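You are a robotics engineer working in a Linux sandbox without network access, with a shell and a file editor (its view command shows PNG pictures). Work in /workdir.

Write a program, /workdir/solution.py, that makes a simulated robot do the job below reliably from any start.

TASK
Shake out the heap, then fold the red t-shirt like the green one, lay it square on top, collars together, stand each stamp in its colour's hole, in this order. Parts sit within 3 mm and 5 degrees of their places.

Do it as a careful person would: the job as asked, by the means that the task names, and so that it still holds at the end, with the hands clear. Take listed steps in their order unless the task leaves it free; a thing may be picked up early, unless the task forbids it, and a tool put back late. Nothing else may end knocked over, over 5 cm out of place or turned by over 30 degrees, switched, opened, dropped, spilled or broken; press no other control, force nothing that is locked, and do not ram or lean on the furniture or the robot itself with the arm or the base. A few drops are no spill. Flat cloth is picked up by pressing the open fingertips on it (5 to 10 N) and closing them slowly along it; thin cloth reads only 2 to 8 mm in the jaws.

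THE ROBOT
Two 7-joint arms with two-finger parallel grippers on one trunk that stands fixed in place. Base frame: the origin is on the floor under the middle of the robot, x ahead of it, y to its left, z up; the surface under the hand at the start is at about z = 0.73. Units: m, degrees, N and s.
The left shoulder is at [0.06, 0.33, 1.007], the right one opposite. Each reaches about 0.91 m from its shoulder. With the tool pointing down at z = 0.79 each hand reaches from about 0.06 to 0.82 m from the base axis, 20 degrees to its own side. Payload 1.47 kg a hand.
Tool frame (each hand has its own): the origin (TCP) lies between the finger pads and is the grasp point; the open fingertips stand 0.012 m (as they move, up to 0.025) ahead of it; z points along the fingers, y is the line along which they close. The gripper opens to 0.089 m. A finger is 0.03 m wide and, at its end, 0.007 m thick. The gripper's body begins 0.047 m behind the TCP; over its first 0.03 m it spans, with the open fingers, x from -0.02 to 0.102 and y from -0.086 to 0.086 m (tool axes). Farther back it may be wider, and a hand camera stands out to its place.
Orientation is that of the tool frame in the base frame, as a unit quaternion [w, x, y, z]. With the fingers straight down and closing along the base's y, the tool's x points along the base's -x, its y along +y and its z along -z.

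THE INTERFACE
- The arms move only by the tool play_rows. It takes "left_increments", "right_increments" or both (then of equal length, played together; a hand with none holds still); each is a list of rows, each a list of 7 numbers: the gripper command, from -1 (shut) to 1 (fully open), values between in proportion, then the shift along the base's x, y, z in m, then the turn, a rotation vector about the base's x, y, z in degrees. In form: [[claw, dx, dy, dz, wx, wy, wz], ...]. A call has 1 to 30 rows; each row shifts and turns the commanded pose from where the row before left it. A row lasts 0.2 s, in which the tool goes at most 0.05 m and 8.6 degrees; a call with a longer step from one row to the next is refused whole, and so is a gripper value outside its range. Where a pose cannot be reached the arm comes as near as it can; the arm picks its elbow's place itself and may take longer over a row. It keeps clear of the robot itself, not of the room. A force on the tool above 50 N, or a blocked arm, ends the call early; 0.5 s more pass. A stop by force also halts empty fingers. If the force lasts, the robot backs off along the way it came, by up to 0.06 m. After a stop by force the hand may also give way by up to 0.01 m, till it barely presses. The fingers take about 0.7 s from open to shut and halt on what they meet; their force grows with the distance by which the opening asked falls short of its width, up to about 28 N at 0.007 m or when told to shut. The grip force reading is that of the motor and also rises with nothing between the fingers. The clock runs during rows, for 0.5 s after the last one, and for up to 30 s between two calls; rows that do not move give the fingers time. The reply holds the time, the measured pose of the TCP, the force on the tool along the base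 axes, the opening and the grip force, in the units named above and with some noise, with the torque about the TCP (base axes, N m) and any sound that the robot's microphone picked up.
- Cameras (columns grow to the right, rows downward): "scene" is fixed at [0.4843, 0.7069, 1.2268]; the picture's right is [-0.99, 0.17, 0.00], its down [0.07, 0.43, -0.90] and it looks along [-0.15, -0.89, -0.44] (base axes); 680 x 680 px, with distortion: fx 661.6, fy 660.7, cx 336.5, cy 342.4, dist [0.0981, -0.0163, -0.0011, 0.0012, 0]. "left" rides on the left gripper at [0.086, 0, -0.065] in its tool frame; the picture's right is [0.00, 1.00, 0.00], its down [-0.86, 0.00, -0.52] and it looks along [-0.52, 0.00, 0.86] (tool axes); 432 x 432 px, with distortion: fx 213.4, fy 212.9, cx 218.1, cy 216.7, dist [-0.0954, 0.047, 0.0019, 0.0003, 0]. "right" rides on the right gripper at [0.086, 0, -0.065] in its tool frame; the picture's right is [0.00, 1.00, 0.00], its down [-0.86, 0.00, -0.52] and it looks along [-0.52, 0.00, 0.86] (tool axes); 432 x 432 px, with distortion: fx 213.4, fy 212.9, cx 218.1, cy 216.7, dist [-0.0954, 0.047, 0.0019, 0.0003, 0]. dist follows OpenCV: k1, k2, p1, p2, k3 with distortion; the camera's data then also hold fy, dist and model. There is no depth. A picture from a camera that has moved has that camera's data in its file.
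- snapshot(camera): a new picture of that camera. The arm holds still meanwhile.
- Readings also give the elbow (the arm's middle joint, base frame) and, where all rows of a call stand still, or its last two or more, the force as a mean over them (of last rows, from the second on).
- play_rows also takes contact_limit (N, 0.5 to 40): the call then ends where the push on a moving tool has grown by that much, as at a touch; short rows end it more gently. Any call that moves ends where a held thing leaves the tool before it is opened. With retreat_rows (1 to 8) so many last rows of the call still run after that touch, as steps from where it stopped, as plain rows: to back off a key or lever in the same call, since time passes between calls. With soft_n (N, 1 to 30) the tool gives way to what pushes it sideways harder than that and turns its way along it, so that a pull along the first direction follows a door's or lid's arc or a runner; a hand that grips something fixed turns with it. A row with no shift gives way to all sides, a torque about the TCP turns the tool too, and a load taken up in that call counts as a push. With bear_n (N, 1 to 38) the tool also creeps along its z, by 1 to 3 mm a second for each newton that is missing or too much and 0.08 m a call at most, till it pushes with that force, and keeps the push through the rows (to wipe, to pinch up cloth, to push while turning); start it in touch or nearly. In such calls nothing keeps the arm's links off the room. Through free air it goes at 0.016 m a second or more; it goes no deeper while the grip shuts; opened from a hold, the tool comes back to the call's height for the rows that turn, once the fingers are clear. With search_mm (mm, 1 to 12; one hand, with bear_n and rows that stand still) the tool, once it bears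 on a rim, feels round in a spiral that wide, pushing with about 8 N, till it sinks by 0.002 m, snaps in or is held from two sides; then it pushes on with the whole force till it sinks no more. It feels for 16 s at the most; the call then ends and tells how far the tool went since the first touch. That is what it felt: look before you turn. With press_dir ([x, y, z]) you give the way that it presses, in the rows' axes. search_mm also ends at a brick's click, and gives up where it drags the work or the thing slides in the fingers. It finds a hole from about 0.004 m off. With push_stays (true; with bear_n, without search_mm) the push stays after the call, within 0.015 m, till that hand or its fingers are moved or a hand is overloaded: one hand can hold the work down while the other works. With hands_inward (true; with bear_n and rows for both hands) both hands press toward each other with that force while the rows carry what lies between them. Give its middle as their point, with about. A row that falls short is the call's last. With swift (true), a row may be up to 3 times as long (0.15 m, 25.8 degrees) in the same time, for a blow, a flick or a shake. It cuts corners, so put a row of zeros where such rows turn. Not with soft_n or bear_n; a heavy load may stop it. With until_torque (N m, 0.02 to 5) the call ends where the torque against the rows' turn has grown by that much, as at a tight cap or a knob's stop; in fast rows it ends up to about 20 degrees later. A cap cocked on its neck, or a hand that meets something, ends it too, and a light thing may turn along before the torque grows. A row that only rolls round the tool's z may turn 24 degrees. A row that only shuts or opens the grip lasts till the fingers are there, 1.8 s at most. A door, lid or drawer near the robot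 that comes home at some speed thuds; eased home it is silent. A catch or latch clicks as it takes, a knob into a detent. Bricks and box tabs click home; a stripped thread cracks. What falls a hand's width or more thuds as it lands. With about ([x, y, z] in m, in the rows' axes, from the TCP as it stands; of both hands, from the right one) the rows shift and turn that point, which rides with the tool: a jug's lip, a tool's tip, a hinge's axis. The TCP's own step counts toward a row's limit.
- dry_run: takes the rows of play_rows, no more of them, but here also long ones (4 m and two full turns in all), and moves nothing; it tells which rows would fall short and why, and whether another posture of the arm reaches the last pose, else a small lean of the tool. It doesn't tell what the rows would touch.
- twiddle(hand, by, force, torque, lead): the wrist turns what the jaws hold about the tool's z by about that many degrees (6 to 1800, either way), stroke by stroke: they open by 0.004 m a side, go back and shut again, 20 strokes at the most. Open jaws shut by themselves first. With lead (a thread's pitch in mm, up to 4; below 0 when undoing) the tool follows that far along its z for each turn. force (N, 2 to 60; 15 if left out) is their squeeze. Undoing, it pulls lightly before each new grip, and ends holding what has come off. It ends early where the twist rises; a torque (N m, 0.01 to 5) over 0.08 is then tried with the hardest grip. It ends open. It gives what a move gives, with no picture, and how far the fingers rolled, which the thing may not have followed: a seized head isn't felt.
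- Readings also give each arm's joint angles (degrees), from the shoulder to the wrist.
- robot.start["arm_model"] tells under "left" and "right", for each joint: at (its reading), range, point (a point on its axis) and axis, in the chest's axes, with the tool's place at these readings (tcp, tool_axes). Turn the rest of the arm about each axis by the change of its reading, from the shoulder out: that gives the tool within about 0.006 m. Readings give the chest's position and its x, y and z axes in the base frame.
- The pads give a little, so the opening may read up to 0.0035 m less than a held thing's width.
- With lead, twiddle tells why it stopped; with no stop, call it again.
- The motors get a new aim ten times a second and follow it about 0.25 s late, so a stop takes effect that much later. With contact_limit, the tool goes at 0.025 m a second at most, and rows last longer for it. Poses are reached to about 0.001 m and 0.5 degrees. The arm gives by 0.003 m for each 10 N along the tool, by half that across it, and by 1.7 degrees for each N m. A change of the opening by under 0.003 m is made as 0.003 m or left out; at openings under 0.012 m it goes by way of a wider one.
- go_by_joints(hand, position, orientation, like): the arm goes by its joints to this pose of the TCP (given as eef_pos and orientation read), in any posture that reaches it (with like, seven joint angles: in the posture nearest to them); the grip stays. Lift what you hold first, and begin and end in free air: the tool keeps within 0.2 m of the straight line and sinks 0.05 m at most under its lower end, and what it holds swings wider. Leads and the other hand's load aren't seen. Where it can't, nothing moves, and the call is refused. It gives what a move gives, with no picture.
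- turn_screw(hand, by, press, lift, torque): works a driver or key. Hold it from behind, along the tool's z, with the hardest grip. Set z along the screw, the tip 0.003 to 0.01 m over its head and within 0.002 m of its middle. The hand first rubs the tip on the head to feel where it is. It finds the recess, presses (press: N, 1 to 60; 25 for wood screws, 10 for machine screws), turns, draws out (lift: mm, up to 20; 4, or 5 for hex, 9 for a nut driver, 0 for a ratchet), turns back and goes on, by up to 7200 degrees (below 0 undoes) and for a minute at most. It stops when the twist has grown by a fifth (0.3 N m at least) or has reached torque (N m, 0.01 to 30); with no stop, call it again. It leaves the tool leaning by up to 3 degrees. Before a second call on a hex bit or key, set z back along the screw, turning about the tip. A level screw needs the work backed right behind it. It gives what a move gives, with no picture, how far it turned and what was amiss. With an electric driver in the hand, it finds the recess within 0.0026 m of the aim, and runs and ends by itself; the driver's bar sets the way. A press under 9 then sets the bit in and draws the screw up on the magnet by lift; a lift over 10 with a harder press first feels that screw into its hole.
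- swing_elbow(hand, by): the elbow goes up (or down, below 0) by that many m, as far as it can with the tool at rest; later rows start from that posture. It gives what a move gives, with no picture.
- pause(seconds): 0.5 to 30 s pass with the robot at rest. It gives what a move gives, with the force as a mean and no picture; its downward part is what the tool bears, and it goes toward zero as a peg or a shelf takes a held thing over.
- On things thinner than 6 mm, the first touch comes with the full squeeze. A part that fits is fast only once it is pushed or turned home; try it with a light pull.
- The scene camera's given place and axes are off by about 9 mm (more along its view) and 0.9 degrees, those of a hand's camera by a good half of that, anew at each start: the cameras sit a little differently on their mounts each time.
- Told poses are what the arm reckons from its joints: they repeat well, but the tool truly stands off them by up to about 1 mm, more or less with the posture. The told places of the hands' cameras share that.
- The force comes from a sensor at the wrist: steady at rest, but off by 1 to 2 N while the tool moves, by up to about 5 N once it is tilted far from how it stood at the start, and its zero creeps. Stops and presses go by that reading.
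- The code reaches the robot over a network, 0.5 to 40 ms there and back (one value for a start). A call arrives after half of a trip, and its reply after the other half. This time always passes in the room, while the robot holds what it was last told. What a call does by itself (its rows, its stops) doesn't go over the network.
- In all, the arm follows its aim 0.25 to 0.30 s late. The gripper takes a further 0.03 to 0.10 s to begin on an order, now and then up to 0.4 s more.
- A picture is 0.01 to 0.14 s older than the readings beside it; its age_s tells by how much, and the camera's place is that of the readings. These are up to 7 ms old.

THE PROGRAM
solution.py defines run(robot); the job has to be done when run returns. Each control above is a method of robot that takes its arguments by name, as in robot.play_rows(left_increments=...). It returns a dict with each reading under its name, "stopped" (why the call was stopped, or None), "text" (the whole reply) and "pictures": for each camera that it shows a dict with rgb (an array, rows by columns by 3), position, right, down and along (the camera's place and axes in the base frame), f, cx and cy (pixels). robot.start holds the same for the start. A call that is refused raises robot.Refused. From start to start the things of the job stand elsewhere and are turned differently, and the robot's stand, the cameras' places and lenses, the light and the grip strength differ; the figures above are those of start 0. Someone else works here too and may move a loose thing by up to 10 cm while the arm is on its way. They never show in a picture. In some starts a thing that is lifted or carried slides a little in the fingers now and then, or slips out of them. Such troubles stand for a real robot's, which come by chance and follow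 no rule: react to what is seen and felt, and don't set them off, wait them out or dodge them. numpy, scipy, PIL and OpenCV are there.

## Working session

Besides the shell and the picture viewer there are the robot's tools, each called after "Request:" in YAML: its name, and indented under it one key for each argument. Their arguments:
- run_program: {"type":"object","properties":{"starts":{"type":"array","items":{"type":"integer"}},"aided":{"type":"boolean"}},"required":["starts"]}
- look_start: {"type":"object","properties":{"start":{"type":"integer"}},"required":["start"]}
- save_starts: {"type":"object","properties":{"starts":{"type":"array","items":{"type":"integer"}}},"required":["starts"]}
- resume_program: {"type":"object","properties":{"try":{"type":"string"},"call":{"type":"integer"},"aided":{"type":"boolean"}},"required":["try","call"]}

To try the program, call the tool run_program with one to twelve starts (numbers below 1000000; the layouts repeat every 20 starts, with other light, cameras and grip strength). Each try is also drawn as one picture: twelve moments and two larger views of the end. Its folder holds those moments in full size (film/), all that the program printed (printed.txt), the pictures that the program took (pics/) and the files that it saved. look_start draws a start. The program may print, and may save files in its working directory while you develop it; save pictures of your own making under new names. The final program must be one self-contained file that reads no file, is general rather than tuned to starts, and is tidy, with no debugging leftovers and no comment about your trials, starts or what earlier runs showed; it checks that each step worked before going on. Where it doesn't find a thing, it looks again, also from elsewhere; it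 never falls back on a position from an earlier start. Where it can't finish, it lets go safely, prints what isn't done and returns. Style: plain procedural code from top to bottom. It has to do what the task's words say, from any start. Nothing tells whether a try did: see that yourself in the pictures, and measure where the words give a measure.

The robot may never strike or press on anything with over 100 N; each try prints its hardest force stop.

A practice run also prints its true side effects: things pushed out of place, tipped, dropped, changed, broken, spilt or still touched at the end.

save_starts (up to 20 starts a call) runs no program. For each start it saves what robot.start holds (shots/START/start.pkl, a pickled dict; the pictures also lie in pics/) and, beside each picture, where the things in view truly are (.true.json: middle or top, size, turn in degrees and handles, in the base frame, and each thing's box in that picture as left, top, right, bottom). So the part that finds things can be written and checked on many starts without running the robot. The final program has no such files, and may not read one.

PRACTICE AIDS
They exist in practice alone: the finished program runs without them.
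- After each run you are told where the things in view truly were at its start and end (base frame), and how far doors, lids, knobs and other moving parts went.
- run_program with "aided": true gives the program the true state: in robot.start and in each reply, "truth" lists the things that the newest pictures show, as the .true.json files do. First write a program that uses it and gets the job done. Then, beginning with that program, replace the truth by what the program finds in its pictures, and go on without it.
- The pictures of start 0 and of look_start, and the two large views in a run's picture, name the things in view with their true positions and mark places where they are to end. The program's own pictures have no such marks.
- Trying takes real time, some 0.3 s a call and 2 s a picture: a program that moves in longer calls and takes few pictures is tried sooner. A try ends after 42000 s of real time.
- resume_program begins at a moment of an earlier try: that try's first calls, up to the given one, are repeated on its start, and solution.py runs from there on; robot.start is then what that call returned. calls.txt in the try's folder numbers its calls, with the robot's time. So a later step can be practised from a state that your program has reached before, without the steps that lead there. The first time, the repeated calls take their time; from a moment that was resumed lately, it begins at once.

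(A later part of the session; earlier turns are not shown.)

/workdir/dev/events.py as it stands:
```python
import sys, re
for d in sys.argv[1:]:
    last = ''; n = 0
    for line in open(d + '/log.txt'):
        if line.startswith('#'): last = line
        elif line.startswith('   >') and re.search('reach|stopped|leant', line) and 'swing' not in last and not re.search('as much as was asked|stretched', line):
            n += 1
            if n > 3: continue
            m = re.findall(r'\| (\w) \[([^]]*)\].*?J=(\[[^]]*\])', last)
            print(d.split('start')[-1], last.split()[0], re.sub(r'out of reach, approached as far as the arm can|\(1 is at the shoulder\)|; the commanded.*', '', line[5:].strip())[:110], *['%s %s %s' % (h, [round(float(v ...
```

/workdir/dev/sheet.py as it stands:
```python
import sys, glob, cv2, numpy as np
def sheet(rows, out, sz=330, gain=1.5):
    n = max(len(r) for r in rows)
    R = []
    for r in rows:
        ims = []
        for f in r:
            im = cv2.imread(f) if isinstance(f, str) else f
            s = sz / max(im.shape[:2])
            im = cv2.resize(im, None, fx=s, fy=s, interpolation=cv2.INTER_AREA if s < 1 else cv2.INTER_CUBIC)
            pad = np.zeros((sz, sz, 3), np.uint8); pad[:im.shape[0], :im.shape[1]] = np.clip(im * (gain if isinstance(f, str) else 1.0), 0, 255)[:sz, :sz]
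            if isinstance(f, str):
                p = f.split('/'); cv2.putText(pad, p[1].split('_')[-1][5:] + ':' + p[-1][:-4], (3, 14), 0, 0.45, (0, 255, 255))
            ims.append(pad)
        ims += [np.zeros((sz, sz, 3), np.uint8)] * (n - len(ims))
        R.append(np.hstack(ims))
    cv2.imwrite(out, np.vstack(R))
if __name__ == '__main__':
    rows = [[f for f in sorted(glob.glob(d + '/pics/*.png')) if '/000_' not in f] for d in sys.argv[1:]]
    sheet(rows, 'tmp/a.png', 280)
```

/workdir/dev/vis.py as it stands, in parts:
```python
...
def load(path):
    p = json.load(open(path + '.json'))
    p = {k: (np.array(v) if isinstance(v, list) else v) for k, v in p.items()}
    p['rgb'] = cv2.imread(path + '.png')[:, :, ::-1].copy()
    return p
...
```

Request:
run_program:
  starts: [13,33]

```text
start 13: the program ran to its end; ended at 161 s after 53 calls; force stops 0; side effects: none; picture: runs/006_start13/film.png
truly, at the start (base frame, m): red t-shirt middle [0.438, -0.047, 0.757], its own corners (two of the hem, then the upper outer ends) [[0.448, -0.047, 0.731], [0.396, -0.02, 0.731], [0.361, -0.001, 0.732], [0.519, -0.09, 0.731]], the middle of its top edge [0.388, 0.048, 0.733], 25% lying open; red peg stamp middle [0.674, -0.532, 0.758], turned -102.0 degrees; orange peg stamp middle [0.596, -0.331, 0.758], turned -73.0 degrees; yellow peg stamp middle [0.571, -0.586, 0.758], turned -121.0 degrees; green peg stamp middle [0.662, -0.432, 0.758], turned -88.0 degrees; blue peg stamp middle [0.549, -0.486, 0.758], turned -53.0 degrees; purple peg stamp middle [0.597, -0.478, 0.758], turned -76.0 degrees; folded green t-shirt middle [0.368, -0.468, 0.744], turned -91.0 degrees; gift tray middle [0.367, -0.445, 0.742], turned -90.0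 degrees
truly, at the end (base frame, m): red t-shirt middle [0.438, -0.047, 0.757], its own corners (two of the hem, then the upper outer ends) [[0.448, -0.047, 0.731], [0.396, -0.02, 0.731], [0.361, -0.001, 0.732], [0.519, -0.09, 0.731]], the middle of its top edge [0.388, 0.048, 0.733], 25% lying open; red peg stamp middle [0.674, -0.532, 0.758], turned -102.0 degrees; orange peg stamp middle [0.596, -0.331, 0.758], turned -73.0 degrees; yellow peg stamp middle [0.571, -0.586, 0.758], turned -121.0 degrees; green peg stamp middle [0.662, -0.432, 0.758], turned -88.0 degrees; blue peg stamp middle [0.549, -0.486, 0.758], turned -53.0 degrees; purple peg stamp middle [0.597, -0.478, 0.758], turned -76.0 degrees

start 33: the program ran to its end; ended at 165 s after 53 calls; force stops 0; side effects: none; picture: runs/006_start33/film.png
truly, at the start (base frame, m): red t-shirt middle [0.437, -0.047, 0.757], its own corners (two of the hem, then the upper outer ends) [[0.448, -0.047, 0.731], [0.396, -0.02, 0.731], [0.361, -0.001, 0.732], [0.519, -0.09, 0.731]], the middle of its top edge [0.388, 0.048, 0.733], 25% lying open; red peg stamp middle [0.674, -0.532, 0.758], turned -102.0 degrees; orange peg stamp middle [0.596, -0.332, 0.758], turned -73.0 degrees; yellow peg stamp middle [0.571, -0.586, 0.758], turned -121.0 degrees; green peg stamp middle [0.661, -0.432, 0.758], turned -88.0 degrees; blue peg stamp middle [0.549, -0.486, 0.758], turned -53.0 degrees; purple peg stamp middle [0.597, -0.479, 0.758], turned -76.0 degrees; folded green t-shirt middle [0.367, -0.468, 0.744], turned -91.0 degrees; gift tray middle [0.367, -0.445, 0.742], turned -90.0 degrees
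truly, at the end (base frame, m): red t-shirt middle [0.437, -0.047, 0.757], its own corners (two of the hem, then the upper outer ends) [[0.448, -0.047, 0.731], [0.396, -0.02, 0.731], [0.361, -0.001, 0.732], [0.519, -0.09, 0.731]], the middle of its top edge [0.388, 0.048, 0.733], 25% lying open; red peg stamp middle [0.674, -0.532, 0.758], turned -102.0 degrees; orange peg stamp middle [0.596, -0.332, 0.758], turned -73.0 degrees; yellow peg stamp middle [0.571, -0.586, 0.758], turned -121.0 degrees; green peg stamp middle [0.661, -0.432, 0.758], turned -88.0 degrees; blue peg stamp middle [0.549, -0.486, 0.758], turned -53.0 degrees; purple peg stamp middle [0.597, -0.479, 0.758], turned -76.0 degrees
```

```bash
cd /workdir; tail -2 runs/006_start13/log.txt | cut -c1-600; grep go_by runs/006_start13/log.txt | sed -E 's/F=\[[^]]*\] //g' | cut -c1-200 | head -6; python3 dev/events.py runs/006_start13 runs/006_start33
cat > dev/kin.py <<'EOF'
import pickle, numpy as np
from scipy.spatial.transform import Rotation as Rot
np.set_printoptions(precision=3, suppress=True, linewidth=200)
def calls(d):
    f = open(d + '/calls.pkl', 'rb'); out = []
    while True:
        try: out.append(pickle.load(f))
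        except EOFError: return out
def fk(m, q, chest=np.array([0, 0, 1.007])):
    R = np.eye(3); t = chest.copy(); P = []; A = []
    for p, a, d in zip(np.array(m['point']), np.array(m['axis']), np.asarray(q) - m['at']):
        a = a / np.linalg.norm(a)
        P.append(R @ p + t); A.append(R @ a)
        Ri = Rot.from_rotvec(a * d, degrees=True).as_matrix()
        t = t + R @ (p - Ri @ p); R = R @ Ri
    return R @ np.array(m['tcp']) + t, R @ np.array(m['tool_axes']).T, np.array(P), np.array(A)
def jac(m, q):
    p, R, P, A = fk(m, q)
    return p, R, np.vstack([np.cross(A, p - P).T, A.T]), P
def solve(m, q, p, R, W=np.ones(7), it=3):
    for _ in range(it):
        p0, R0, J, P = jac(m, q)
        e = np.r_[p - p0, Rot.from_matrix(R @ R0.T).as_rotvec()]
        JW = J * W
        q = q + np.degrees(JW.T @ np.linalg.solve(JW @ J.T + 1e-5 * np.eye(6), e))
    return q
EOF
python3 - <<'EOF'
import sys; sys.path.insert(0,'/workdir/dev')
from kin import *
for d in ('runs/006_start13',):
    st=pickle.load(open(d+'/start.pkl','rb')); prev=st
    for name,kw,r in calls(d)[:24]:
        if name=='play_rows' and 'reach' not in r['text']:
            for h in ('right',):
                m=st['arm_model'][h]; q=np.array(prev[h+'_joint angles'],float); q0=q.copy(); p,R,_,_=fk(m,q)
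                for row in kw[h+'_increments']:
                    for k in range(2):
                        p=p+np.array(row[1:4])/2; R=Rot.from_rotvec(np.array(row[4:])/2,degrees=True).as_matrix()@R
                        q=solve(m,q,p,R)
                print(h[0],len(kw[h+'_increments']),np.round(q0),'->',np.round(r[h+'_joint angles']),'err',np.round(q-r[h+'_joint angles']), 'elbow err',np.round(fk(m,q)[2][3]-r[h+'_elbow'],3))
        if 't' in r: prev=r
EOF
```

```text
{'stopped': None, 'text': 'every row is in reach', 'every row is in reach': '', 'pictures': {}}
{'stopped': None, 'text': 'right hand would fall short: row 1, 2 (row 1: the arm is stretched; short by 0.229 m and 0.0 degrees; no clear posture reaches the last pose from here)', 'right hand would fall short': 'row 1, 2 (row 1: the arm is stretched; short by 0.229 m and 0.0 degrees; no clear posture reaches the last pose from here)', 'pictures': {}}
#2 go_by_joints n=0 t=6.4 dt=4.0 real=2 | l [0.4498 0.3504 1.1005] w=0.0887 J=[-2, -17, -1, 112, 0, 84, 0] | r [ 0.4498 -0.1498  1.1206] w=0.0887 J=[-68, -38, 64, 99, 34, 99, 175]
#3 go_by_joints n=0 t=10.6 dt=4.2 real=3 | l [0.4498 0.3504 1.1005] w=0.0887 J=[-2, -17, -1, 112, 0, 84, 0] | r [ 0.48   -0.0996  1.1002] w=0.0887 J=[23, 0, 6, 95, 0, 85, 0]
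#12 go_by_joints n=0 t=42.8 dt=2.7 real=2 | l [0.4498 0.3503 1.0999] w=0.0887 J=[-2, -17, -1, 112, 0, 84, 0] | r [ 0.6397 -0.0819  0.9207] w=0.0887 J=[17, 46, 14, 57, -15, 88, -81]
#13 go_by_joints n=0 t=45.3 dt=2.5 real=2 | l [0.4499 0.3505 1.0998] w=0.0887 J=[-1, -17, -1, 112, 0, 84, 0] | r [ 0.4798 -0.0996  1.1005] w=0.0887 J=[-70, -21, 84, 94, 21, 89, -16]
#22 go_by_joints n=0 t=72.6 dt=3.1 real=2 | l [0.45   0.3497 1.1001] w=0.0887 J=[-4, -17, 1, 112, 0, 84, 0] | r [ 0.5759 -0.1246  0.9157] w=0.0887 J=[-108, -61, 96, 83, 53, 96, 65]
#23 go_by_joints n=0 t=78.5 dt=5.9 real=3 | l [0.4503 0.3499 1.1001] w=0.0887 J=[-4, -17, 0, 112, 0, 84, 0] | r [ 0.48   -0.0997  1.1002] w=0.0887 J=[109, 2, -82, 95, 2, 85, -2]
r 9 [-54. -19.  17. 114.   6.  84. 141.] -> [-69. -38.  64.  98.  34.  99. 175.] err [ 23.  19.  -6.   2. -18.  -9.  15.] elbow err [-0.002 -0.087  0.041]
r 12 [23.  0.  6. 95.  0. 85.  0.] -> [ 28.  20.   2.  80.  -9.  62. -25.] err [-4. -0.  6.  0. -2. -0.  1.] elbow err [ 0.002 -0.006  0.   ]
r 8 [ 28.  20.   2.  80.  -9.  62. -25.] -> [ 40. -11.  13. 117. -11.  69.  24.] err [ 1.  0. -1. -0. -0.  0.  0.] elbow err [ 0.001 -0.001  0.001]
r 8 [ 40. -11.  13. 117. -11.  69.  24.] -> [ 27. -17.  -5. 120.  -2.  73.  40.] err [-2.  0.  1. -0.  1. -0. -1.] elbow err [-0.     0.003  0.001]
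r 8 [ 27. -17.  -5. 120.  -2.  73.  40.] -> [ 32.  10.  -1. 105. -11.  64.  -6.] err [ 1.  0. -1. -0.  0. -0.  0.] elbow err [-0.     0.001 -0.   ]
r 5 [ 32.  10.  -1. 105. -11.  64.  -6.] -> [ 38. -27.   7. 125.   2.  72.  35.] err [-1. -0.  0. -0.  0.  0. -0.] elbow err [-0.001  0.001  0.   ]
r 19 [ 38. -27.   7. 125.   2.  72.  35.] -> [28. 21. -2. 68.  9. 88. 34.] err [ 1.  0. -1.  0.  1. -0. -1.] elbow err [-0.     0.001 -0.   ]
r 19 [28. 21. -2. 68.  9. 88. 34.] -> [31. 46. -9. 47. 15. 79. 92.] err [-0.  1. -0. -1.  0.  1.  0.] elbow err [ 0.002  0.    -0.003]
r 25 [31. 46. -9. 47. 15. 79. 92.] -> [ 17.  46.  14.  57. -15.  88. -81.] err [ 0. -0. -1.  0.  1. -0. -0.] elbow err [-0.  0.  0.]
r 9 [-70. -21.  84.  94.  21.  89. -16.] -> [-25. -55.  35. 146.  24.  83. -59.] err [ 1. -0. -0.  0. -0. -0.  0.] elbow err [-0.001 -0.002 -0.   ]
r 8 [-25. -55.  35. 146.  24.  83. -59.] -> [-31. -42.  41. 123.  40. 103. -26.] err [-0. -0.  0.  0.  0.  0.  0.] elbow err [ 0.     0.001 -0.   ]
r 5 [-31. -42.  41. 123.  40. 103. -26.] -> [-42. -43.  48. 104.  45. 102.   7.] err [-0.  0.  0. -0. -0.  0. -0.] elbow err [ 0.001 -0.     0.001]
r 12 [-42. -43.  48. 104.  45. 102.   7.] -> [-126.  -37.  110.   64.   31.  103.  -21.] err [-0.  1.  1.  0. -1. -0.  1.] elbow err [-0.001 -0.003  0.002]
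r 7 [-126.  -37.  110.   64.   31.  103.  -21.] -> [-93. -26.  89. 104.  30.  73.  -9.] err [ 0. -1. -1. -0.  1.  0. -1.] elbow err [-0.     0.004 -0.002]
r 17 [-93. -26.  89. 104.  30.  73.  -9.] -> [ -21.  -40.   40.  147.   26.   61. -121.] err [-1. -0.  1. -0.  1.  1. -0.] elbow err [ 0.001  0.004 -0.002]
r 17 [ -21.  -40.   40.  147.   26.   61. -121.] -> [-24. -81.  62. 150.  56.  81.   4.] err [ 0.  1.  0.  0. -0. -1.  0.] elbow err [-0.    -0.003  0.004]
r 10 [-24. -81.  62. 150.  56.  81.   4.] -> [-108.  -61.   96.   83.   53.   96.   65.] err [ 0. -5. -5. -0.  5.  4. -2.] elbow err [ 0.002  0.009 -0.018]
r 12 [109.   2. -82.  95.   2.  85.  -2.] -> [  74.   19.  -57.   75.   25.   74. -100.] err [-0.  0. -0. -0.  1.  1. -0.] elbow err [ 0.002  0.002 -0.001]
```

```bash
cd /workdir; ls; ls dev runs
```

```text
dev
pics
runs
shots
solution.py
start0
tmp
dev:
base.py
e1.py
e2.py
e3.py
e4.py
events.py
fake.py
ids.py
kin.py
sheet.py
show.py
vis.py

runs:
002_start1
003_start0
004_start0
004_start1
004_start11
004_start3
004_start5
005_start0
005_start1
005_start11
005_start13
005_start15
005_start16
005_start17
005_start2
005_start3
005_start4
005_start5
005_start6
006_start13
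006_start33
```

```bash
cd /workdir; cat dev/base.py; cat dev/e3.py
```

```text
import time, pickle
import numpy as np
import cv2
from scipy.spatial.transform import Rotation as Rot
np.set_printoptions(precision=4, suppress=True, linewidth=220)
S = {}
DOWN = np.array([[-1.0, 0, 0], [0, 1, 0], [0, 0, -1]])
HANDS = ('left', 'right')
SHOULDER = {'left': np.array([0.06, 0.33, 1.007]), 'right': np.array([0.06, -0.33, 1.007])}
TABLE = 0.73

def log(*a):
    with open('log.txt', 'a') as f:
        print(*a, file=f)

def unit(v):
    return np.asarray(v, float) / max(np.linalg.norm(v), 1e-9)

def angle(v):
    return float(np.degrees(np.arctan2(v[1], v[0])))

def heading(a):
    return np.array([np.cos(np.radians(a)), np.sin(np.radians(a))])

def frame(s):
    return Rot.from_rotvec([s[5], -s[4], 0], degrees=True).as_matrix() @ Rot.from_euler('z', s[3], degrees=True).as_matrix() @ DOWN

def pose(h):
    r = S['r']
    w, x, y, z = r[h + '_orientation']
    return np.array(r[h + '_eef_pos'], float), Rot.from_quat([x, y, z, w]).as_matrix()

def measured(h, yaw, width):
    p, R = pose(h)
    z = R[:, 2]
    lean = unit(z[:2]) * np.degrees(np.arccos(np.clip(-z[2], -1, 1)))
    flat = Rot.from_rotvec([lean[1], -lean[0], 0], degrees=True).as_matrix().T @ R
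    a = angle(-flat[:2, 0])
    return np.array([*p, yaw + (a - yaw + 180) % 360 - 180, *lean, width])

def begin(robot):
    S['robot'] = robot
    S['r'] = robot.start
    S['aim'] = {h: measured(h, 10 if abs(pose(h)[1][0, 0] + 1) < 0.01 else 180, robot.start[h + '_width'] if robot.start[h + '_width'] > 0.015 else 0.0) for h in HANDS}
    S['t0'] = time.time()
    S['n'] = 0

def call(name, **kw):
    t = time.time(); t0 = S['r']['t']
    r = getattr(S['robot'], name)(**kw)
    S['n'] += 1
    with open('calls.pkl', 'ab') as f:
        pickle.dump((name, kw, {k: v for k, v in r.items() if k != 'pictures'}), f)
    if 't' in r:
        S['r'] = r
        n = max([len(v) for k, v in kw.items() if k.endswith('increments')] + [0])
        log('#%d %s n=%d t=%.1f dt=%.1f real=%.0f' % (S['n'], name, n, r['t'], r['t'] - t0, time.time() - t),
            *[f"| {h[0]} {np.array(r[h+'_eef_pos'])} w={r[h+'_width']} F={r[h+'_force']} J={np.round(r[h+'_joint angles']).astype(int).tolist()}" for h in HANDS])
        for line in r['text'].split('\n'):
            if not line.startswith(('t:', 'left_', 'right_', 'chest', 'left joints allow', 'right joints allow')):
                log('   >', line)
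    return r

def at(xy=None, z=None, yaw=None, lean=None, width=None):
    s = np.full(7, np.nan)
    for i, v in ((slice(0, 2), xy), (2, z), (3, yaw), (slice(4, 6), lean), (6, width)):
        if v is not None:
            s[i] = v
    return s

def go(*legs, **opts):
    hands = [h for h in HANDS if any(h in leg for leg in legs)]
    track = {h: [S['aim'][h]] for h in hands}
    for leg in legs:
        a = {h: track[h][-1] for h in hands}
        b = {h: np.where(np.isnan(leg[h]), a[h], leg[h]) if h in leg else a[h] for h in hands}
        need = max(max(np.linalg.norm((b[h] - a[h])[:3]) / leg.get('step', 0.049), np.linalg.norm((b[h] - a[h])[3:6]) / leg.get('turn', 7.8)) for h in hands)
        n = max(leg.get('rows', 1), int(np.ceil(need)))
        for h in hands:
            for i in range(1, n + 1):
                s = a[h] + (b[h] - a[h]) * i / n
                if not leg.get('ramp'):
                    s[6] = b[h][6]
                track[h].append(s)
    total = len(track[hands[0]]) - 1
    for i in range(0, total, 30):
        j = min(i + 30, total)
        rows = {h + '_increments': [[float(np.clip(b[6] / 0.0444 - 1, -1, 1)), *(b - a)[:3].tolist(), *Rot.from_matrix(frame(b) @ frame(a).T).as_rotvec(degrees=True).tolist()]
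                                    for a, b in zip(track[h][i:j], track[h][i + 1:j + 1])] for h in hands}
        r = call('play_rows', **rows, **opts)
        short = bool(r['stopped']) or 'out of reach' in r['text']
        for h in hands:
            s = track[h][j]
            if short:
                s = min(track[h][i:j + 1][::-1], key=lambda s: np.linalg.norm(s[:3] - pose(h)[0]) + 0.1 * np.linalg.norm(frame(s) - pose(h)[1]))
                s = measured(h, s[3], s[6])
            S['aim'][h] = s
        if short:
            return False
    return True

def reach_lean(h, xy, z, least=0.0):
    d = np.asarray(xy) - SHOULDER[h][:2]
    for t in np.arange(least, 76, 1.0):
        c, s = heading(t)
        if np.hypot(np.linalg.norm(d) - 0.076 * c - 0.247 * s, z + 0.247 * c - 0.076 * s - SHOULDER[h][2]) < 0.615:
            break
    return unit(d) * t

def free_yaw(h, xy, closing, bias=0.0):
    mid = angle(np.asarray(xy) - SHOULDER[h][:2]) + 180 + bias
    return mid + (closing - 90 - mid + 90) % 180 - 90

def snap(cam, tag=''):
    r = call('snapshot', camera=cam)
    for th in r.get('truth', []):
        if th['name'] == 'red t-shirt':
            S['true'] = th
    log('#%d SNAP' % S['n'], cam, tag, {k: S['true'][k] for k in ('lies_open', 'own_corners', 'neck', 'top_z')} if 'true' in S else '')
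    return r['pictures'][cam]

def project(p, X):
    d = np.asarray(X, float) - p['position']
    z = d @ p['along']
    x, y = d @ p['right'] / z, d @ p['down'] / z
    k1, k2, p1, p2, k3 = p['dist']
    r2 = x * x + y * y
    g = 1 + r2 * (k1 + r2 * (k2 + r2 * k3))
    u = p['cx'] + p['f'] * (x * g + 2 * p1 * x * y + p2 * (r2 + 2 * x * x))
    v = p['cy'] + p['fy'] * (y * g + p1 * (r2 + 2 * y * y) + 2 * p2 * x * y)
    bad = (z <= 0.01) | (r2 > 3.0)
    return np.stack([np.where(bad, -1e4, u), np.where(bad, -1e4, v)], -1)

RES = 0.002
GX, GY = np.meshgrid(np.arange(0.1, 1.0, RES), np.arange(-0.1, 0.7, RES), indexing='ij')

def red_top(p, z=0.734):
    uv = project(p, np.stack([GX, GY, np.full_like(GX, z)], -1)).astype(np.float32)
    im = cv2.remap(cv2.GaussianBlur(p['rgb'], (0, 0), 0.7), uv[..., 0], uv[..., 1], cv2.INTER_LINEAR).astype(np.float32)
    m = ((im[..., 0] > 2.0 * im[..., 1]) & (im[..., 0] > 14)).astype(np.uint8)
    m = cv2.morphologyEx(m, cv2.MORPH_CLOSE, np.ones((7, 7), np.uint8))
    c = max(cv2.findContours(m, cv2.RETR_EXTERNAL, cv2.CHAIN_APPROX_NONE)[0], key=cv2.contourArea)[:, 0]
    m = np.zeros_like(m); cv2.fillPoly(m, [c], 1)
    return m, np.stack([GX[c[:, 1], c[:, 0]], GY[c[:, 1], c[:, 0]]], -1)

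def ready():
    go(dict(left=at([0.42, 0.28], 1.12), right=at([0.42, -0.18], 1.12)))
    go(dict(left=at(yaw=200), right=at(yaw=200), turn=22))
    for h in HANDS:
        call('swing_elbow', hand=h, by=0.3)
        S['aim'][h] = measured(h, 200, 0.0888)

def inward(m, p, radius=0.035):
    near = (m > 0) & (np.hypot(GX - p[0], GY - p[1]) < radius)
    return unit(np.array([GX[near].mean(), GY[near].mean()]) - p)

def pinch(grips, others={}):
    above, low, shut, up = dict(others), {}, {}, {}
    for h, (g, closing) in grips.items():
        yaw = free_yaw(h, g, closing)
        lean = reach_lean(h, g, 0.80)
        side = heading(closing + 90)
        lean = side * np.clip((lean @ side) * 1.3, -35, 35)
        t = np.radians(np.linalg.norm(lean))
        tip = g - unit(lean) * 0.024 * np.sin(t)
        z = TABLE + 0.024 * np.cos(t) + 0.012 * np.sin(t)
        above[h] = at(tip, 0.83, yaw, lean, S['open'])
        low[h] = at(z=z + 0.001)
        shut[h] = at(z=z + 0.003, width=0.0)
        up[h] = at(z=z + 0.04)
    go(above, {h: at(z=0.785) for h in grips}, dict(low, rows=2), dict(rows=1), dict(shut, rows=S['ramp'], ramp=True), dict(rows=2))
    go(up)
    return all(S['r'][h + '_width'] > 0.001 for h in grips)

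def hold(h, xy, z, yaw=None):
    return at(xy, z, yaw, reach_lean(h, xy, z))

def view(h, xy, z=1.12):
    d = np.asarray(xy) - SHOULDER[h][:2]
    return at(xy, z, angle(d) + 180, unit(d) * 25, 0.0888)

def one_hand(h):
    o = 'right' if h == 'left' else 'left'
    sgn = 1 if h == 'left' else -1
    top = np.array([0.42, 0.2 if h == 'left' else 0.12])
    yaw = free_yaw(h, top, 90) if h == 'left' else 230
    park = at([0.42, -0.2], 1.1, 230, [0, 10]) if o == 'right' else at([0.42, 0.5], 1.1, 190, [10, 0])
    go({h: at(z=0.9), o: at(z=max(0.9, S['aim'][o][2]))}, {h: hold(h, top, 1.27, yaw), o: park})
    go({h: at(z=1.33), 'step': 0.14}, {}, {h: at(z=1.22), 'step': 0.14}, {}, {h: at(z=1.33), 'step': 0.14}, {}, {h: at(z=1.22), 'step': 0.14}, swift=True)
    snap('scene', 'hang')
    if h == 'left':
        go({h: hold(h, [0.42, 0.03], 1.17), o: at([0.42, -0.25])}, {h: at([0.42, 0.50], 0.775, None, [0, 0]), o: view(o, [0.45, 0.1])})
    else:
        go({h: hold(h, [0.40, 0.37], 1.19), o: at([0.45, 0.62])}, {h: at([0.40, -0.04], 0.79, None, [0, 15]), o: view(o, [0.50, 0.33])})
    m, c = red_top(snap(o, 'rope'))
    d = np.linalg.norm(c - S['aim'][h][:2], axis=1)
    tip = c[np.argmax(d)]
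    log('tip', tip, 'length', d.max())
    return m, tip, d.max()

def two_hands(width, direction):
    mid = np.array([0.47, 0.17])
    a, b = S['aim']['left'], S['aim']['right']
    turn = (90 - angle(a[:2] - b[:2]) + 180) % 360 - 180
    half = np.linalg.norm(a[:2] - b[:2]) / 2
    legs = [{h: at(z=0.88) for h in HANDS}]
    k = max(2, int(abs(turn) / 30) + 1)
    for i in range(1, k + 1):
        f = i / k
        c = (a[:2] + b[:2]) / 2 * (1 - f) + mid * f
        d = heading(90 - turn * (1 - f)) * (half * (1 - f) + max(width / 2, half) * f)
        legs.append({h: hold(h, c + s * d, 0.88 + 0.35 * f, S['aim'][h][3] + turn * f) for h, s in (('left', 1), ('right', -1))})
    go(*legs)
    snap('scene', 'before stretch')
    go({'left': at([0.47, 0.17 + 0.26]), 'right': at([0.47, 0.17 - 0.26]), 'step': 0.01}, contact_limit=3.0)
    log('STRETCH', np.linalg.norm(pose('left')[0] - pose('right')[0]), S['r']['left_force'], S['r']['right_force'])
    ys = {h: S['aim'][h][1] - s * 0.002 for h, s in (('left', 1), ('right', -1))}
    both = lambda x, z, **kw: dict({h: at([x, ys[h]], z) for h in HANDS}, **kw)
    go(both(0.47, 1.29, step=0.14), {}, both(0.47, 1.19, step=0.14), {}, both(0.47, 1.29, step=0.14), {}, both(0.47, 1.19, step=0.14), swift=True)
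    snap('scene', 'hang2'); snap('left', 'hang2')
    x0, x1 = (0.23, 0.68) if direction > 0 else (0.72, 0.25)
    lay = lambda x, z, **kw: dict({h: hold(h, [x, ys[h]], z) for h in HANDS}, **kw)
    go(lay(x0, 1.13), lay(x1 - direction * 0.07, 0.79), lay(x1, 0.768))
    go({h: at(width=0.04) for h in HANDS}, {h: at(z=0.85) for h in HANDS}, dict(left=view('left', [0.55, 0.2], 1.13), right=at([0.42, -0.2], 1.05, 230, [0, 10])))
    return red_top(snap('left', 'laid'))

def free_tests():
    ready()
    for name, rows in (('updown', [0.1, -0.1] * 3), ('updown0', [0.1, 0, -0.1, 0] * 3), ('small', [0.05, -0.05] * 4), ('two', [0.07, 0.07, -0.07, -0.07] * 2), ('long', [0.14, 0, 0, -0.14, 0, 0])):
        for ax in (2, 0):
            log('SWIFT', name, ax)
            call('play_rows', left_increments=[[1] + [v * (i == ax) for i in range(3)] + [0, 0, 0] for v in rows], swift=True)
    log('SWIFT wrist')
    call('play_rows', left_increments=[[1, 0, 0, 0, 0, v, 0] for v in [20, -20] * 3], swift=True)
    log('plain')
    call('play_rows', left_increments=[[1, 0, 0, v, 0, 0, 0] for v in [0.05, -0.05] * 4])
    go(dict(left=at([0.42, 0.45])))
    for s in (view('right', [0.45, -0.2], 1.1), at([0.42, -0.15], 0.92, 200, [20, 0]), at([0.36, -0.15], 0.92, 270, [0, 0]), at([0.36, -0.12], 0.92, 130, [0, 0]),
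              at([0.27, -0.123], 0.84, 180, [0, 0]), at([0.47, -0.123], 0.84, 180, [0, 0]), at([0.65, -0.25], 0.95, 180, [15, 0]), at([0.61, -0.211], 0.85, 180, [0, 0]), at([0.61, -0.211], 0.85, 270, [0, 0])):
        go(dict(right=s))
        snap('right')

def run(robot):
    begin(robot)
    k = which(robot)
    log('layout', k, time.time())
    if k == 3:
        return free_tests()
    S['ramp'] = (1, 2, 3)[k % 3]
    S['open'] = 0.045
    m, c = red_top(robot.start['pictures']['left'])
    ready()
    mid = np.array([GX[m > 0].mean(), GY[m > 0].mean()])
    tip = c[np.argmax(np.linalg.norm(c - mid, axis=1))]
    n = inward(m, tip)
    pinch({'left': (tip + n * 0.012, angle(n))})
    m, tip, length = one_hand('left')
    n = inward(m, tip)
    pinch({'right': (tip + n * 0.012, angle(n) + 90 * (k % 2))}, {'left': at(width=0.06)})
    m, tip, length = one_hand('right')
    n = inward(m, tip)
    pinch({'left': (tip + n * 0.015, 0)})
    m, c = two_hands(length - 0.03, -1)
    last = None
    for rnd in range(2):
        own = np.array(S['true']['own_corners'])[:, :2]
        gap = np.array([np.linalg.norm(c - p, axis=1).min() for p in own])
        pairs = [(0, 1), (2, 3), (1, 2), (0, 3)]
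        cost = [max(gap[i], gap[j], 0.012) + 0.001 * q + (0.02 if (i, j) == last else 0) + (np.linalg.norm(own[i] - own[j]) < 0.15) for q, (i, j) in enumerate(pairs)]
        last = pairs[int(np.argmin(cost))]
        pts = [c[np.argmin(np.linalg.norm(c - own[i], axis=1))] for i in last]
        pts.sort(key=lambda p: np.linalg.norm(p - SHOULDER['right'][:2]))
        log('PAIR', last, gap, pts)
        closing = angle(pts[1] - pts[0]) + 90
        pinch({h: (p + inward(m, p) * 0.018, closing) for h, p in zip(('right', 'left'), pts)})
        m, c = two_hands({(0, 1): 0.22, (2, 3): 0.36}.get(last, 0.22), 1 if rnd else -1)
    log('total', time.time() - S['t0'])
```

```bash
cd /workdir; cat dev/kin.py dev/vis.py dev/show.py dev/events.py dev/fake.py dev/e4.py
```

```text
import pickle, numpy as np
from scipy.spatial.transform import Rotation as Rot
np.set_printoptions(precision=3, suppress=True, linewidth=200)
def calls(d):
    f = open(d + '/calls.pkl', 'rb'); out = []
    while True:
        try: out.append(pickle.load(f))
        except EOFError: return out
def fk(m, q, chest=np.array([0, 0, 1.007])):
    R = np.eye(3); t = chest.copy(); P = []; A = []
    for p, a, d in zip(np.array(m['point']), np.array(m['axis']), np.asarray(q) - m['at']):
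        a = a / np.linalg.norm(a)
        P.append(R @ p + t); A.append(R @ a)
        Ri = Rot.from_rotvec(a * d, degrees=True).as_matrix()
        t = t + R @ (p - Ri @ p); R = R @ Ri
    return R @ np.array(m['tcp']) + t, R @ np.array(m['tool_axes']).T, np.array(P), np.array(A)
def jac(m, q):
    p, R, P, A = fk(m, q)
    return p, R, np.vstack([np.cross(A, p - P).T, A.T]), P
def solve(m, q, p, R, W=np.ones(7), it=3):
    for _ in range(it):
        p0, R0, J, P = jac(m, q)
        e = np.r_[p - p0, Rot.from_matrix(R @ R0.T).as_rotvec()]
        JW = J * W
        q = q + np.degrees(JW.T @ np.linalg.solve(JW @ J.T + 1e-5 * np.eye(6), e))
    return q
import json, pickle, numpy as np, cv2
np.set_printoptions(precision=4, suppress=True, linewidth=200)
def load(path):
    p = json.load(open(path + '.json'))
    p = {k: (np.array(v) if isinstance(v, list) else v) for k, v in p.items()}
    p['rgb'] = cv2.imread(path + '.png')[:, :, ::-1].copy()
    return p
def project(p, X):
    d = np.asarray(X, float) - p['position']
    z = d @ p['along']
    x, y = d @ p['right'] / z, d @ p['down'] / z
    k1, k2, p1, p2, k3 = p['dist']
    r2 = x * x + y * y
    g = 1 + r2 * (k1 + r2 * (k2 + r2 * k3))
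    u = p['cx'] + p['f'] * (x * g + 2 * p1 * x * y + p2 * (r2 + 2 * x * x))
    v = p['cy'] + p['fy'] * (y * g + p1 * (r2 + 2 * y * y) + 2 * p2 * x * y)
    bad = (z <= 0.01) | (r2 > 3.0)
    return np.stack([np.where(bad, -1e4, u), np.where(bad, -1e4, v)], -1)
def top(p, z, x0, x1, y0, y1, res=0.002, grid=True, gain=1.0):
    xs = np.arange(x1, x0, -res); ys = np.arange(y1, y0, -res)
    X, Y = np.meshgrid(xs, ys, indexing='ij')
    uv = project(p, np.stack([X, Y, np.full_like(X, z)], -1)).astype(np.float32)
    im = cv2.remap(p['rgb'], uv[..., 0], uv[..., 1], cv2.INTER_CUBIC)
    im = np.clip(im[:, :, ::-1] * gain, 0, 255).astype(np.uint8).copy()
    if grid:
        for x in np.arange(np.ceil(x0 * 10) / 10, x1, 0.1):
            r = int(round((x1 - x) / res)); cv2.putText(im, '%.1f' % x, (0, r), 0, 0.4, (0, 255, 255))
            for y in np.arange(np.ceil(y0 * 10) / 10, y1, 0.1):
                c = int(round((y1 - y) / res)); cv2.drawMarker(im, (c, r), (255, 255, 0), cv2.MARKER_CROSS, 5)
        for y in np.arange(np.ceil(y0 * 10) / 10, y1, 0.1):
            c = int(round((y1 - y) / res)); cv2.putText(im, '%.1f' % y, (c - 10, 12), 0, 0.4, (0, 255, 255))
    return im
"""Contact sheet of tagged pictures: hand pictures as top views, with true corners."""
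import sys, re, ast, glob, os
sys.path.insert(0, '/workdir/dev')
from vis import *
from sheet import sheet
def snaps(d):
    files = [f[:-4] for f in sorted(glob.glob(d + '/pics/*.png')) if '/000_' not in f]
    out = []
    for line in open(d + '/log.txt'):
        m = re.match(r'#(\d+) SNAP (\w+) ([^{]*)(\{.*\})?', line)
        if m: out.append(dict(n=int(m[1]), cam=m[2], tag=m[3].strip(), true=ast.literal_eval(m[4]) if m[4] else None))
    for s, f in zip(out, files): s['file'] = f
    return [s for s in out if 'file' in s]
def draw(s, d, box=(0.15, 0.85, -0.15, 0.55), res=0.002, z=0.734):
    p = load(s['file'])
    g = 110 / np.median(p['rgb'][:200].mean(-1))
    if s['cam'] == 'scene' or s['tag'].startswith(('hang', 'raw')):
        im = np.clip(p['rgb'][:, :, ::-1] * g, 0, 255).astype(np.uint8).copy()
        px = lambda q: tuple(int(v) for v in project(p, np.array(q)))
    else:
        im = top(p, z, *box, res, grid=False, gain=g)
        px = lambda q: (int((box[3] - q[1]) / res), int((box[1] - q[0]) / res))
    k = im.shape[0] / 350
    if s['true']:
        for q, n in zip(s['true']['own_corners'] + [s['true']['neck']], 'H H U U N'.split()):
            cv2.circle(im, px(q), int(3 * k), dict(H=(255, 255, 0), U=(0, 255, 0), N=(255, 0, 0))[n], -1)
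    cv2.putText(im, '%s #%d %s' % (d.split('start')[-1], s['n'], s['tag']), (3, int(16 * k)), 0, 0.55 * k, (0, 255, 255), int(round(k)))
    return im
if __name__ == '__main__':
    pat, sz = sys.argv[1], int(sys.argv[2])
    per = int(os.environ.get('PER', 1))
    rows = [[draw(s, d) for s in snaps(d) if re.search(pat, s['cam'] + ' ' + s['tag'])] for d in sys.argv[3:]]
    rows = [sum(rows[i:i + per], []) for i in range(0, len(rows), per)]
    sheet(rows, 'tmp/a.png', sz)
import sys, re
for d in sys.argv[1:]:
    last = ''; n = 0
    for line in open(d + '/log.txt'):
        if line.startswith('#'): last = line
        elif line.startswith('   >') and re.search('reach|stopped|leant', line) and 'swing' not in last and not re.search('as much as was asked|stretched', line):
            n += 1
            if n > 3: continue
            m = re.findall(r'\| (\w) \[([^]]*)\].*?J=(\[[^]]*\])', last)
            print(d.split('start')[-1], last.split()[0], re.sub(r'out of reach, approached as far as the arm can|\(1 is at the shoulder\)|; the commanded.*', '', line[5:].strip())[:110], *['%s %s %s' % (h, [round(float(v), 2) for v in p.split()], j.replace(' ', '')) for h, p, j in m if ('left' in line) == (h == 'l')])
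"""Kinematic stand-in for the robot: checks row limits and code paths only."""
import pickle, numpy as np, copy
from scipy.spatial.transform import Rotation as Rot
class Refused(Exception): pass
class Fake:
    Refused = Refused
    def __init__(s, k, pic=None):
        s.start = pickle.load(open(f'/workdir/shots/{k}/start.pkl', 'rb')); s.r = {a: copy.deepcopy(b) for a, b in s.start.items() if a != 'pictures'}; s.pic = pic; s.track = []
    def play_rows(s, left_increments=None, right_increments=None, swift=False, **kw):
        r = s.r = copy.deepcopy(s.r); n = 0
        for h, rows in (('left', left_increments), ('right', right_increments)):
            if not rows: continue
            assert 1 <= len(rows) <= 30; n = len(rows)
            w, x, y, z = r[h + '_orientation']; R = Rot.from_quat([x, y, z, w]); p = np.array(r[h + '_eef_pos'], float)
            for row in rows:
                f = 3 if swift else 1
                roll = np.linalg.norm(np.cross(row[4:], R.as_matrix()[:, 2])) < 0.5 and np.linalg.norm(row[1:4]) < 1e-3
                assert np.linalg.norm(row[1:4]) <= 0.05 * f and np.linalg.norm(row[4:]) <= (24 if roll and not swift else 8.6 * f) and -1 <= row[0] <= 1, row
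                p = p + row[1:4]; R = Rot.from_rotvec(row[4:], degrees=True) * R
            x, y, z, w = R.as_quat(); r[h + '_orientation'] = [w, x, y, z]; r[h + '_eef_pos'] = p.tolist(); r[h + '_width'] = max((rows[-1][0] + 1) * 0.0444, 0.005)
        r['t'] += 0.2 * n + 0.5; r['text'] = ''
        return r
    def swing_elbow(s, **k): return s.r
    def pause(s, **k): return s.r
    def snapshot(s, camera):
        return dict(pictures={camera: s.start['pictures']['left']}, truth=[dict(name='red t-shirt', lies_open=0, own_corners=[[.35, .1, .73], [.5, .25, .73], [.35, .25, .73], [.5, .1, .73]], neck=0, top_z=0)])

def quat(R):
    x, y, z, w = Rot.from_matrix(R).as_quat()
    return [float(w), float(x), float(y), float(z)]

def run(robot):
    begin(robot)
    pickle.dump({k: v for k, v in robot.start.items() if k != 'pictures'}, open('start.pkl', 'wb'))
    rng = np.random.default_rng(int(robot.start['pictures']['scene']['rgb'].sum()) % 100000)
    go(dict(left=at([0.42, 0.3], 1.12), right=at([0.45, -0.15], 1.12)))
    for rep in range(5):
        for h, xy, like in (('left', [0.45, 0.35], [0, -10, 0, 100, 0, 80, 0]), ('right', [0.48, -0.1], [[30, 0, 0, 100, 0, 80, 0], [-60, -25, 70, 100, 25, 90, 0], [100, 20, -70, 100, 25, 90, 0]][rep % 3])):
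            s = at(xy, 1.1, angle(np.array(xy) - SHOULDER[h][:2]) + 180, [0, 0], 0.0888)
            call('go_by_joints', hand=h, position=s[:3].tolist(), orientation=quat(frame(s)), like=like)
            S['aim'][h] = s
        for leg in range(8):
            goal = {}
            for h in HANDS:
                xy = np.array([rng.uniform(0.28, 0.68), rng.uniform(0.28, 0.5) if h == 'left' else rng.uniform(-0.25, 0.02)])
                z = rng.uniform(0.9, 1.25)
                goal[h] = at(xy, z, angle(xy - SHOULDER[h][:2]) + 180 + rng.uniform(-100, 100), reach_lean(h, xy, z) + rng.normal(0, 8, 2))
            go(goal)
    r = robot.dry_run(right_increments=[[1, 0.05, 0, 0, 0, 0, 0]] * 2)
    log(r)
    r = robot.dry_run(right_increments=[[1, 0.5, 0, 0, 0, 0, 0]] * 2)
    log(r)
```

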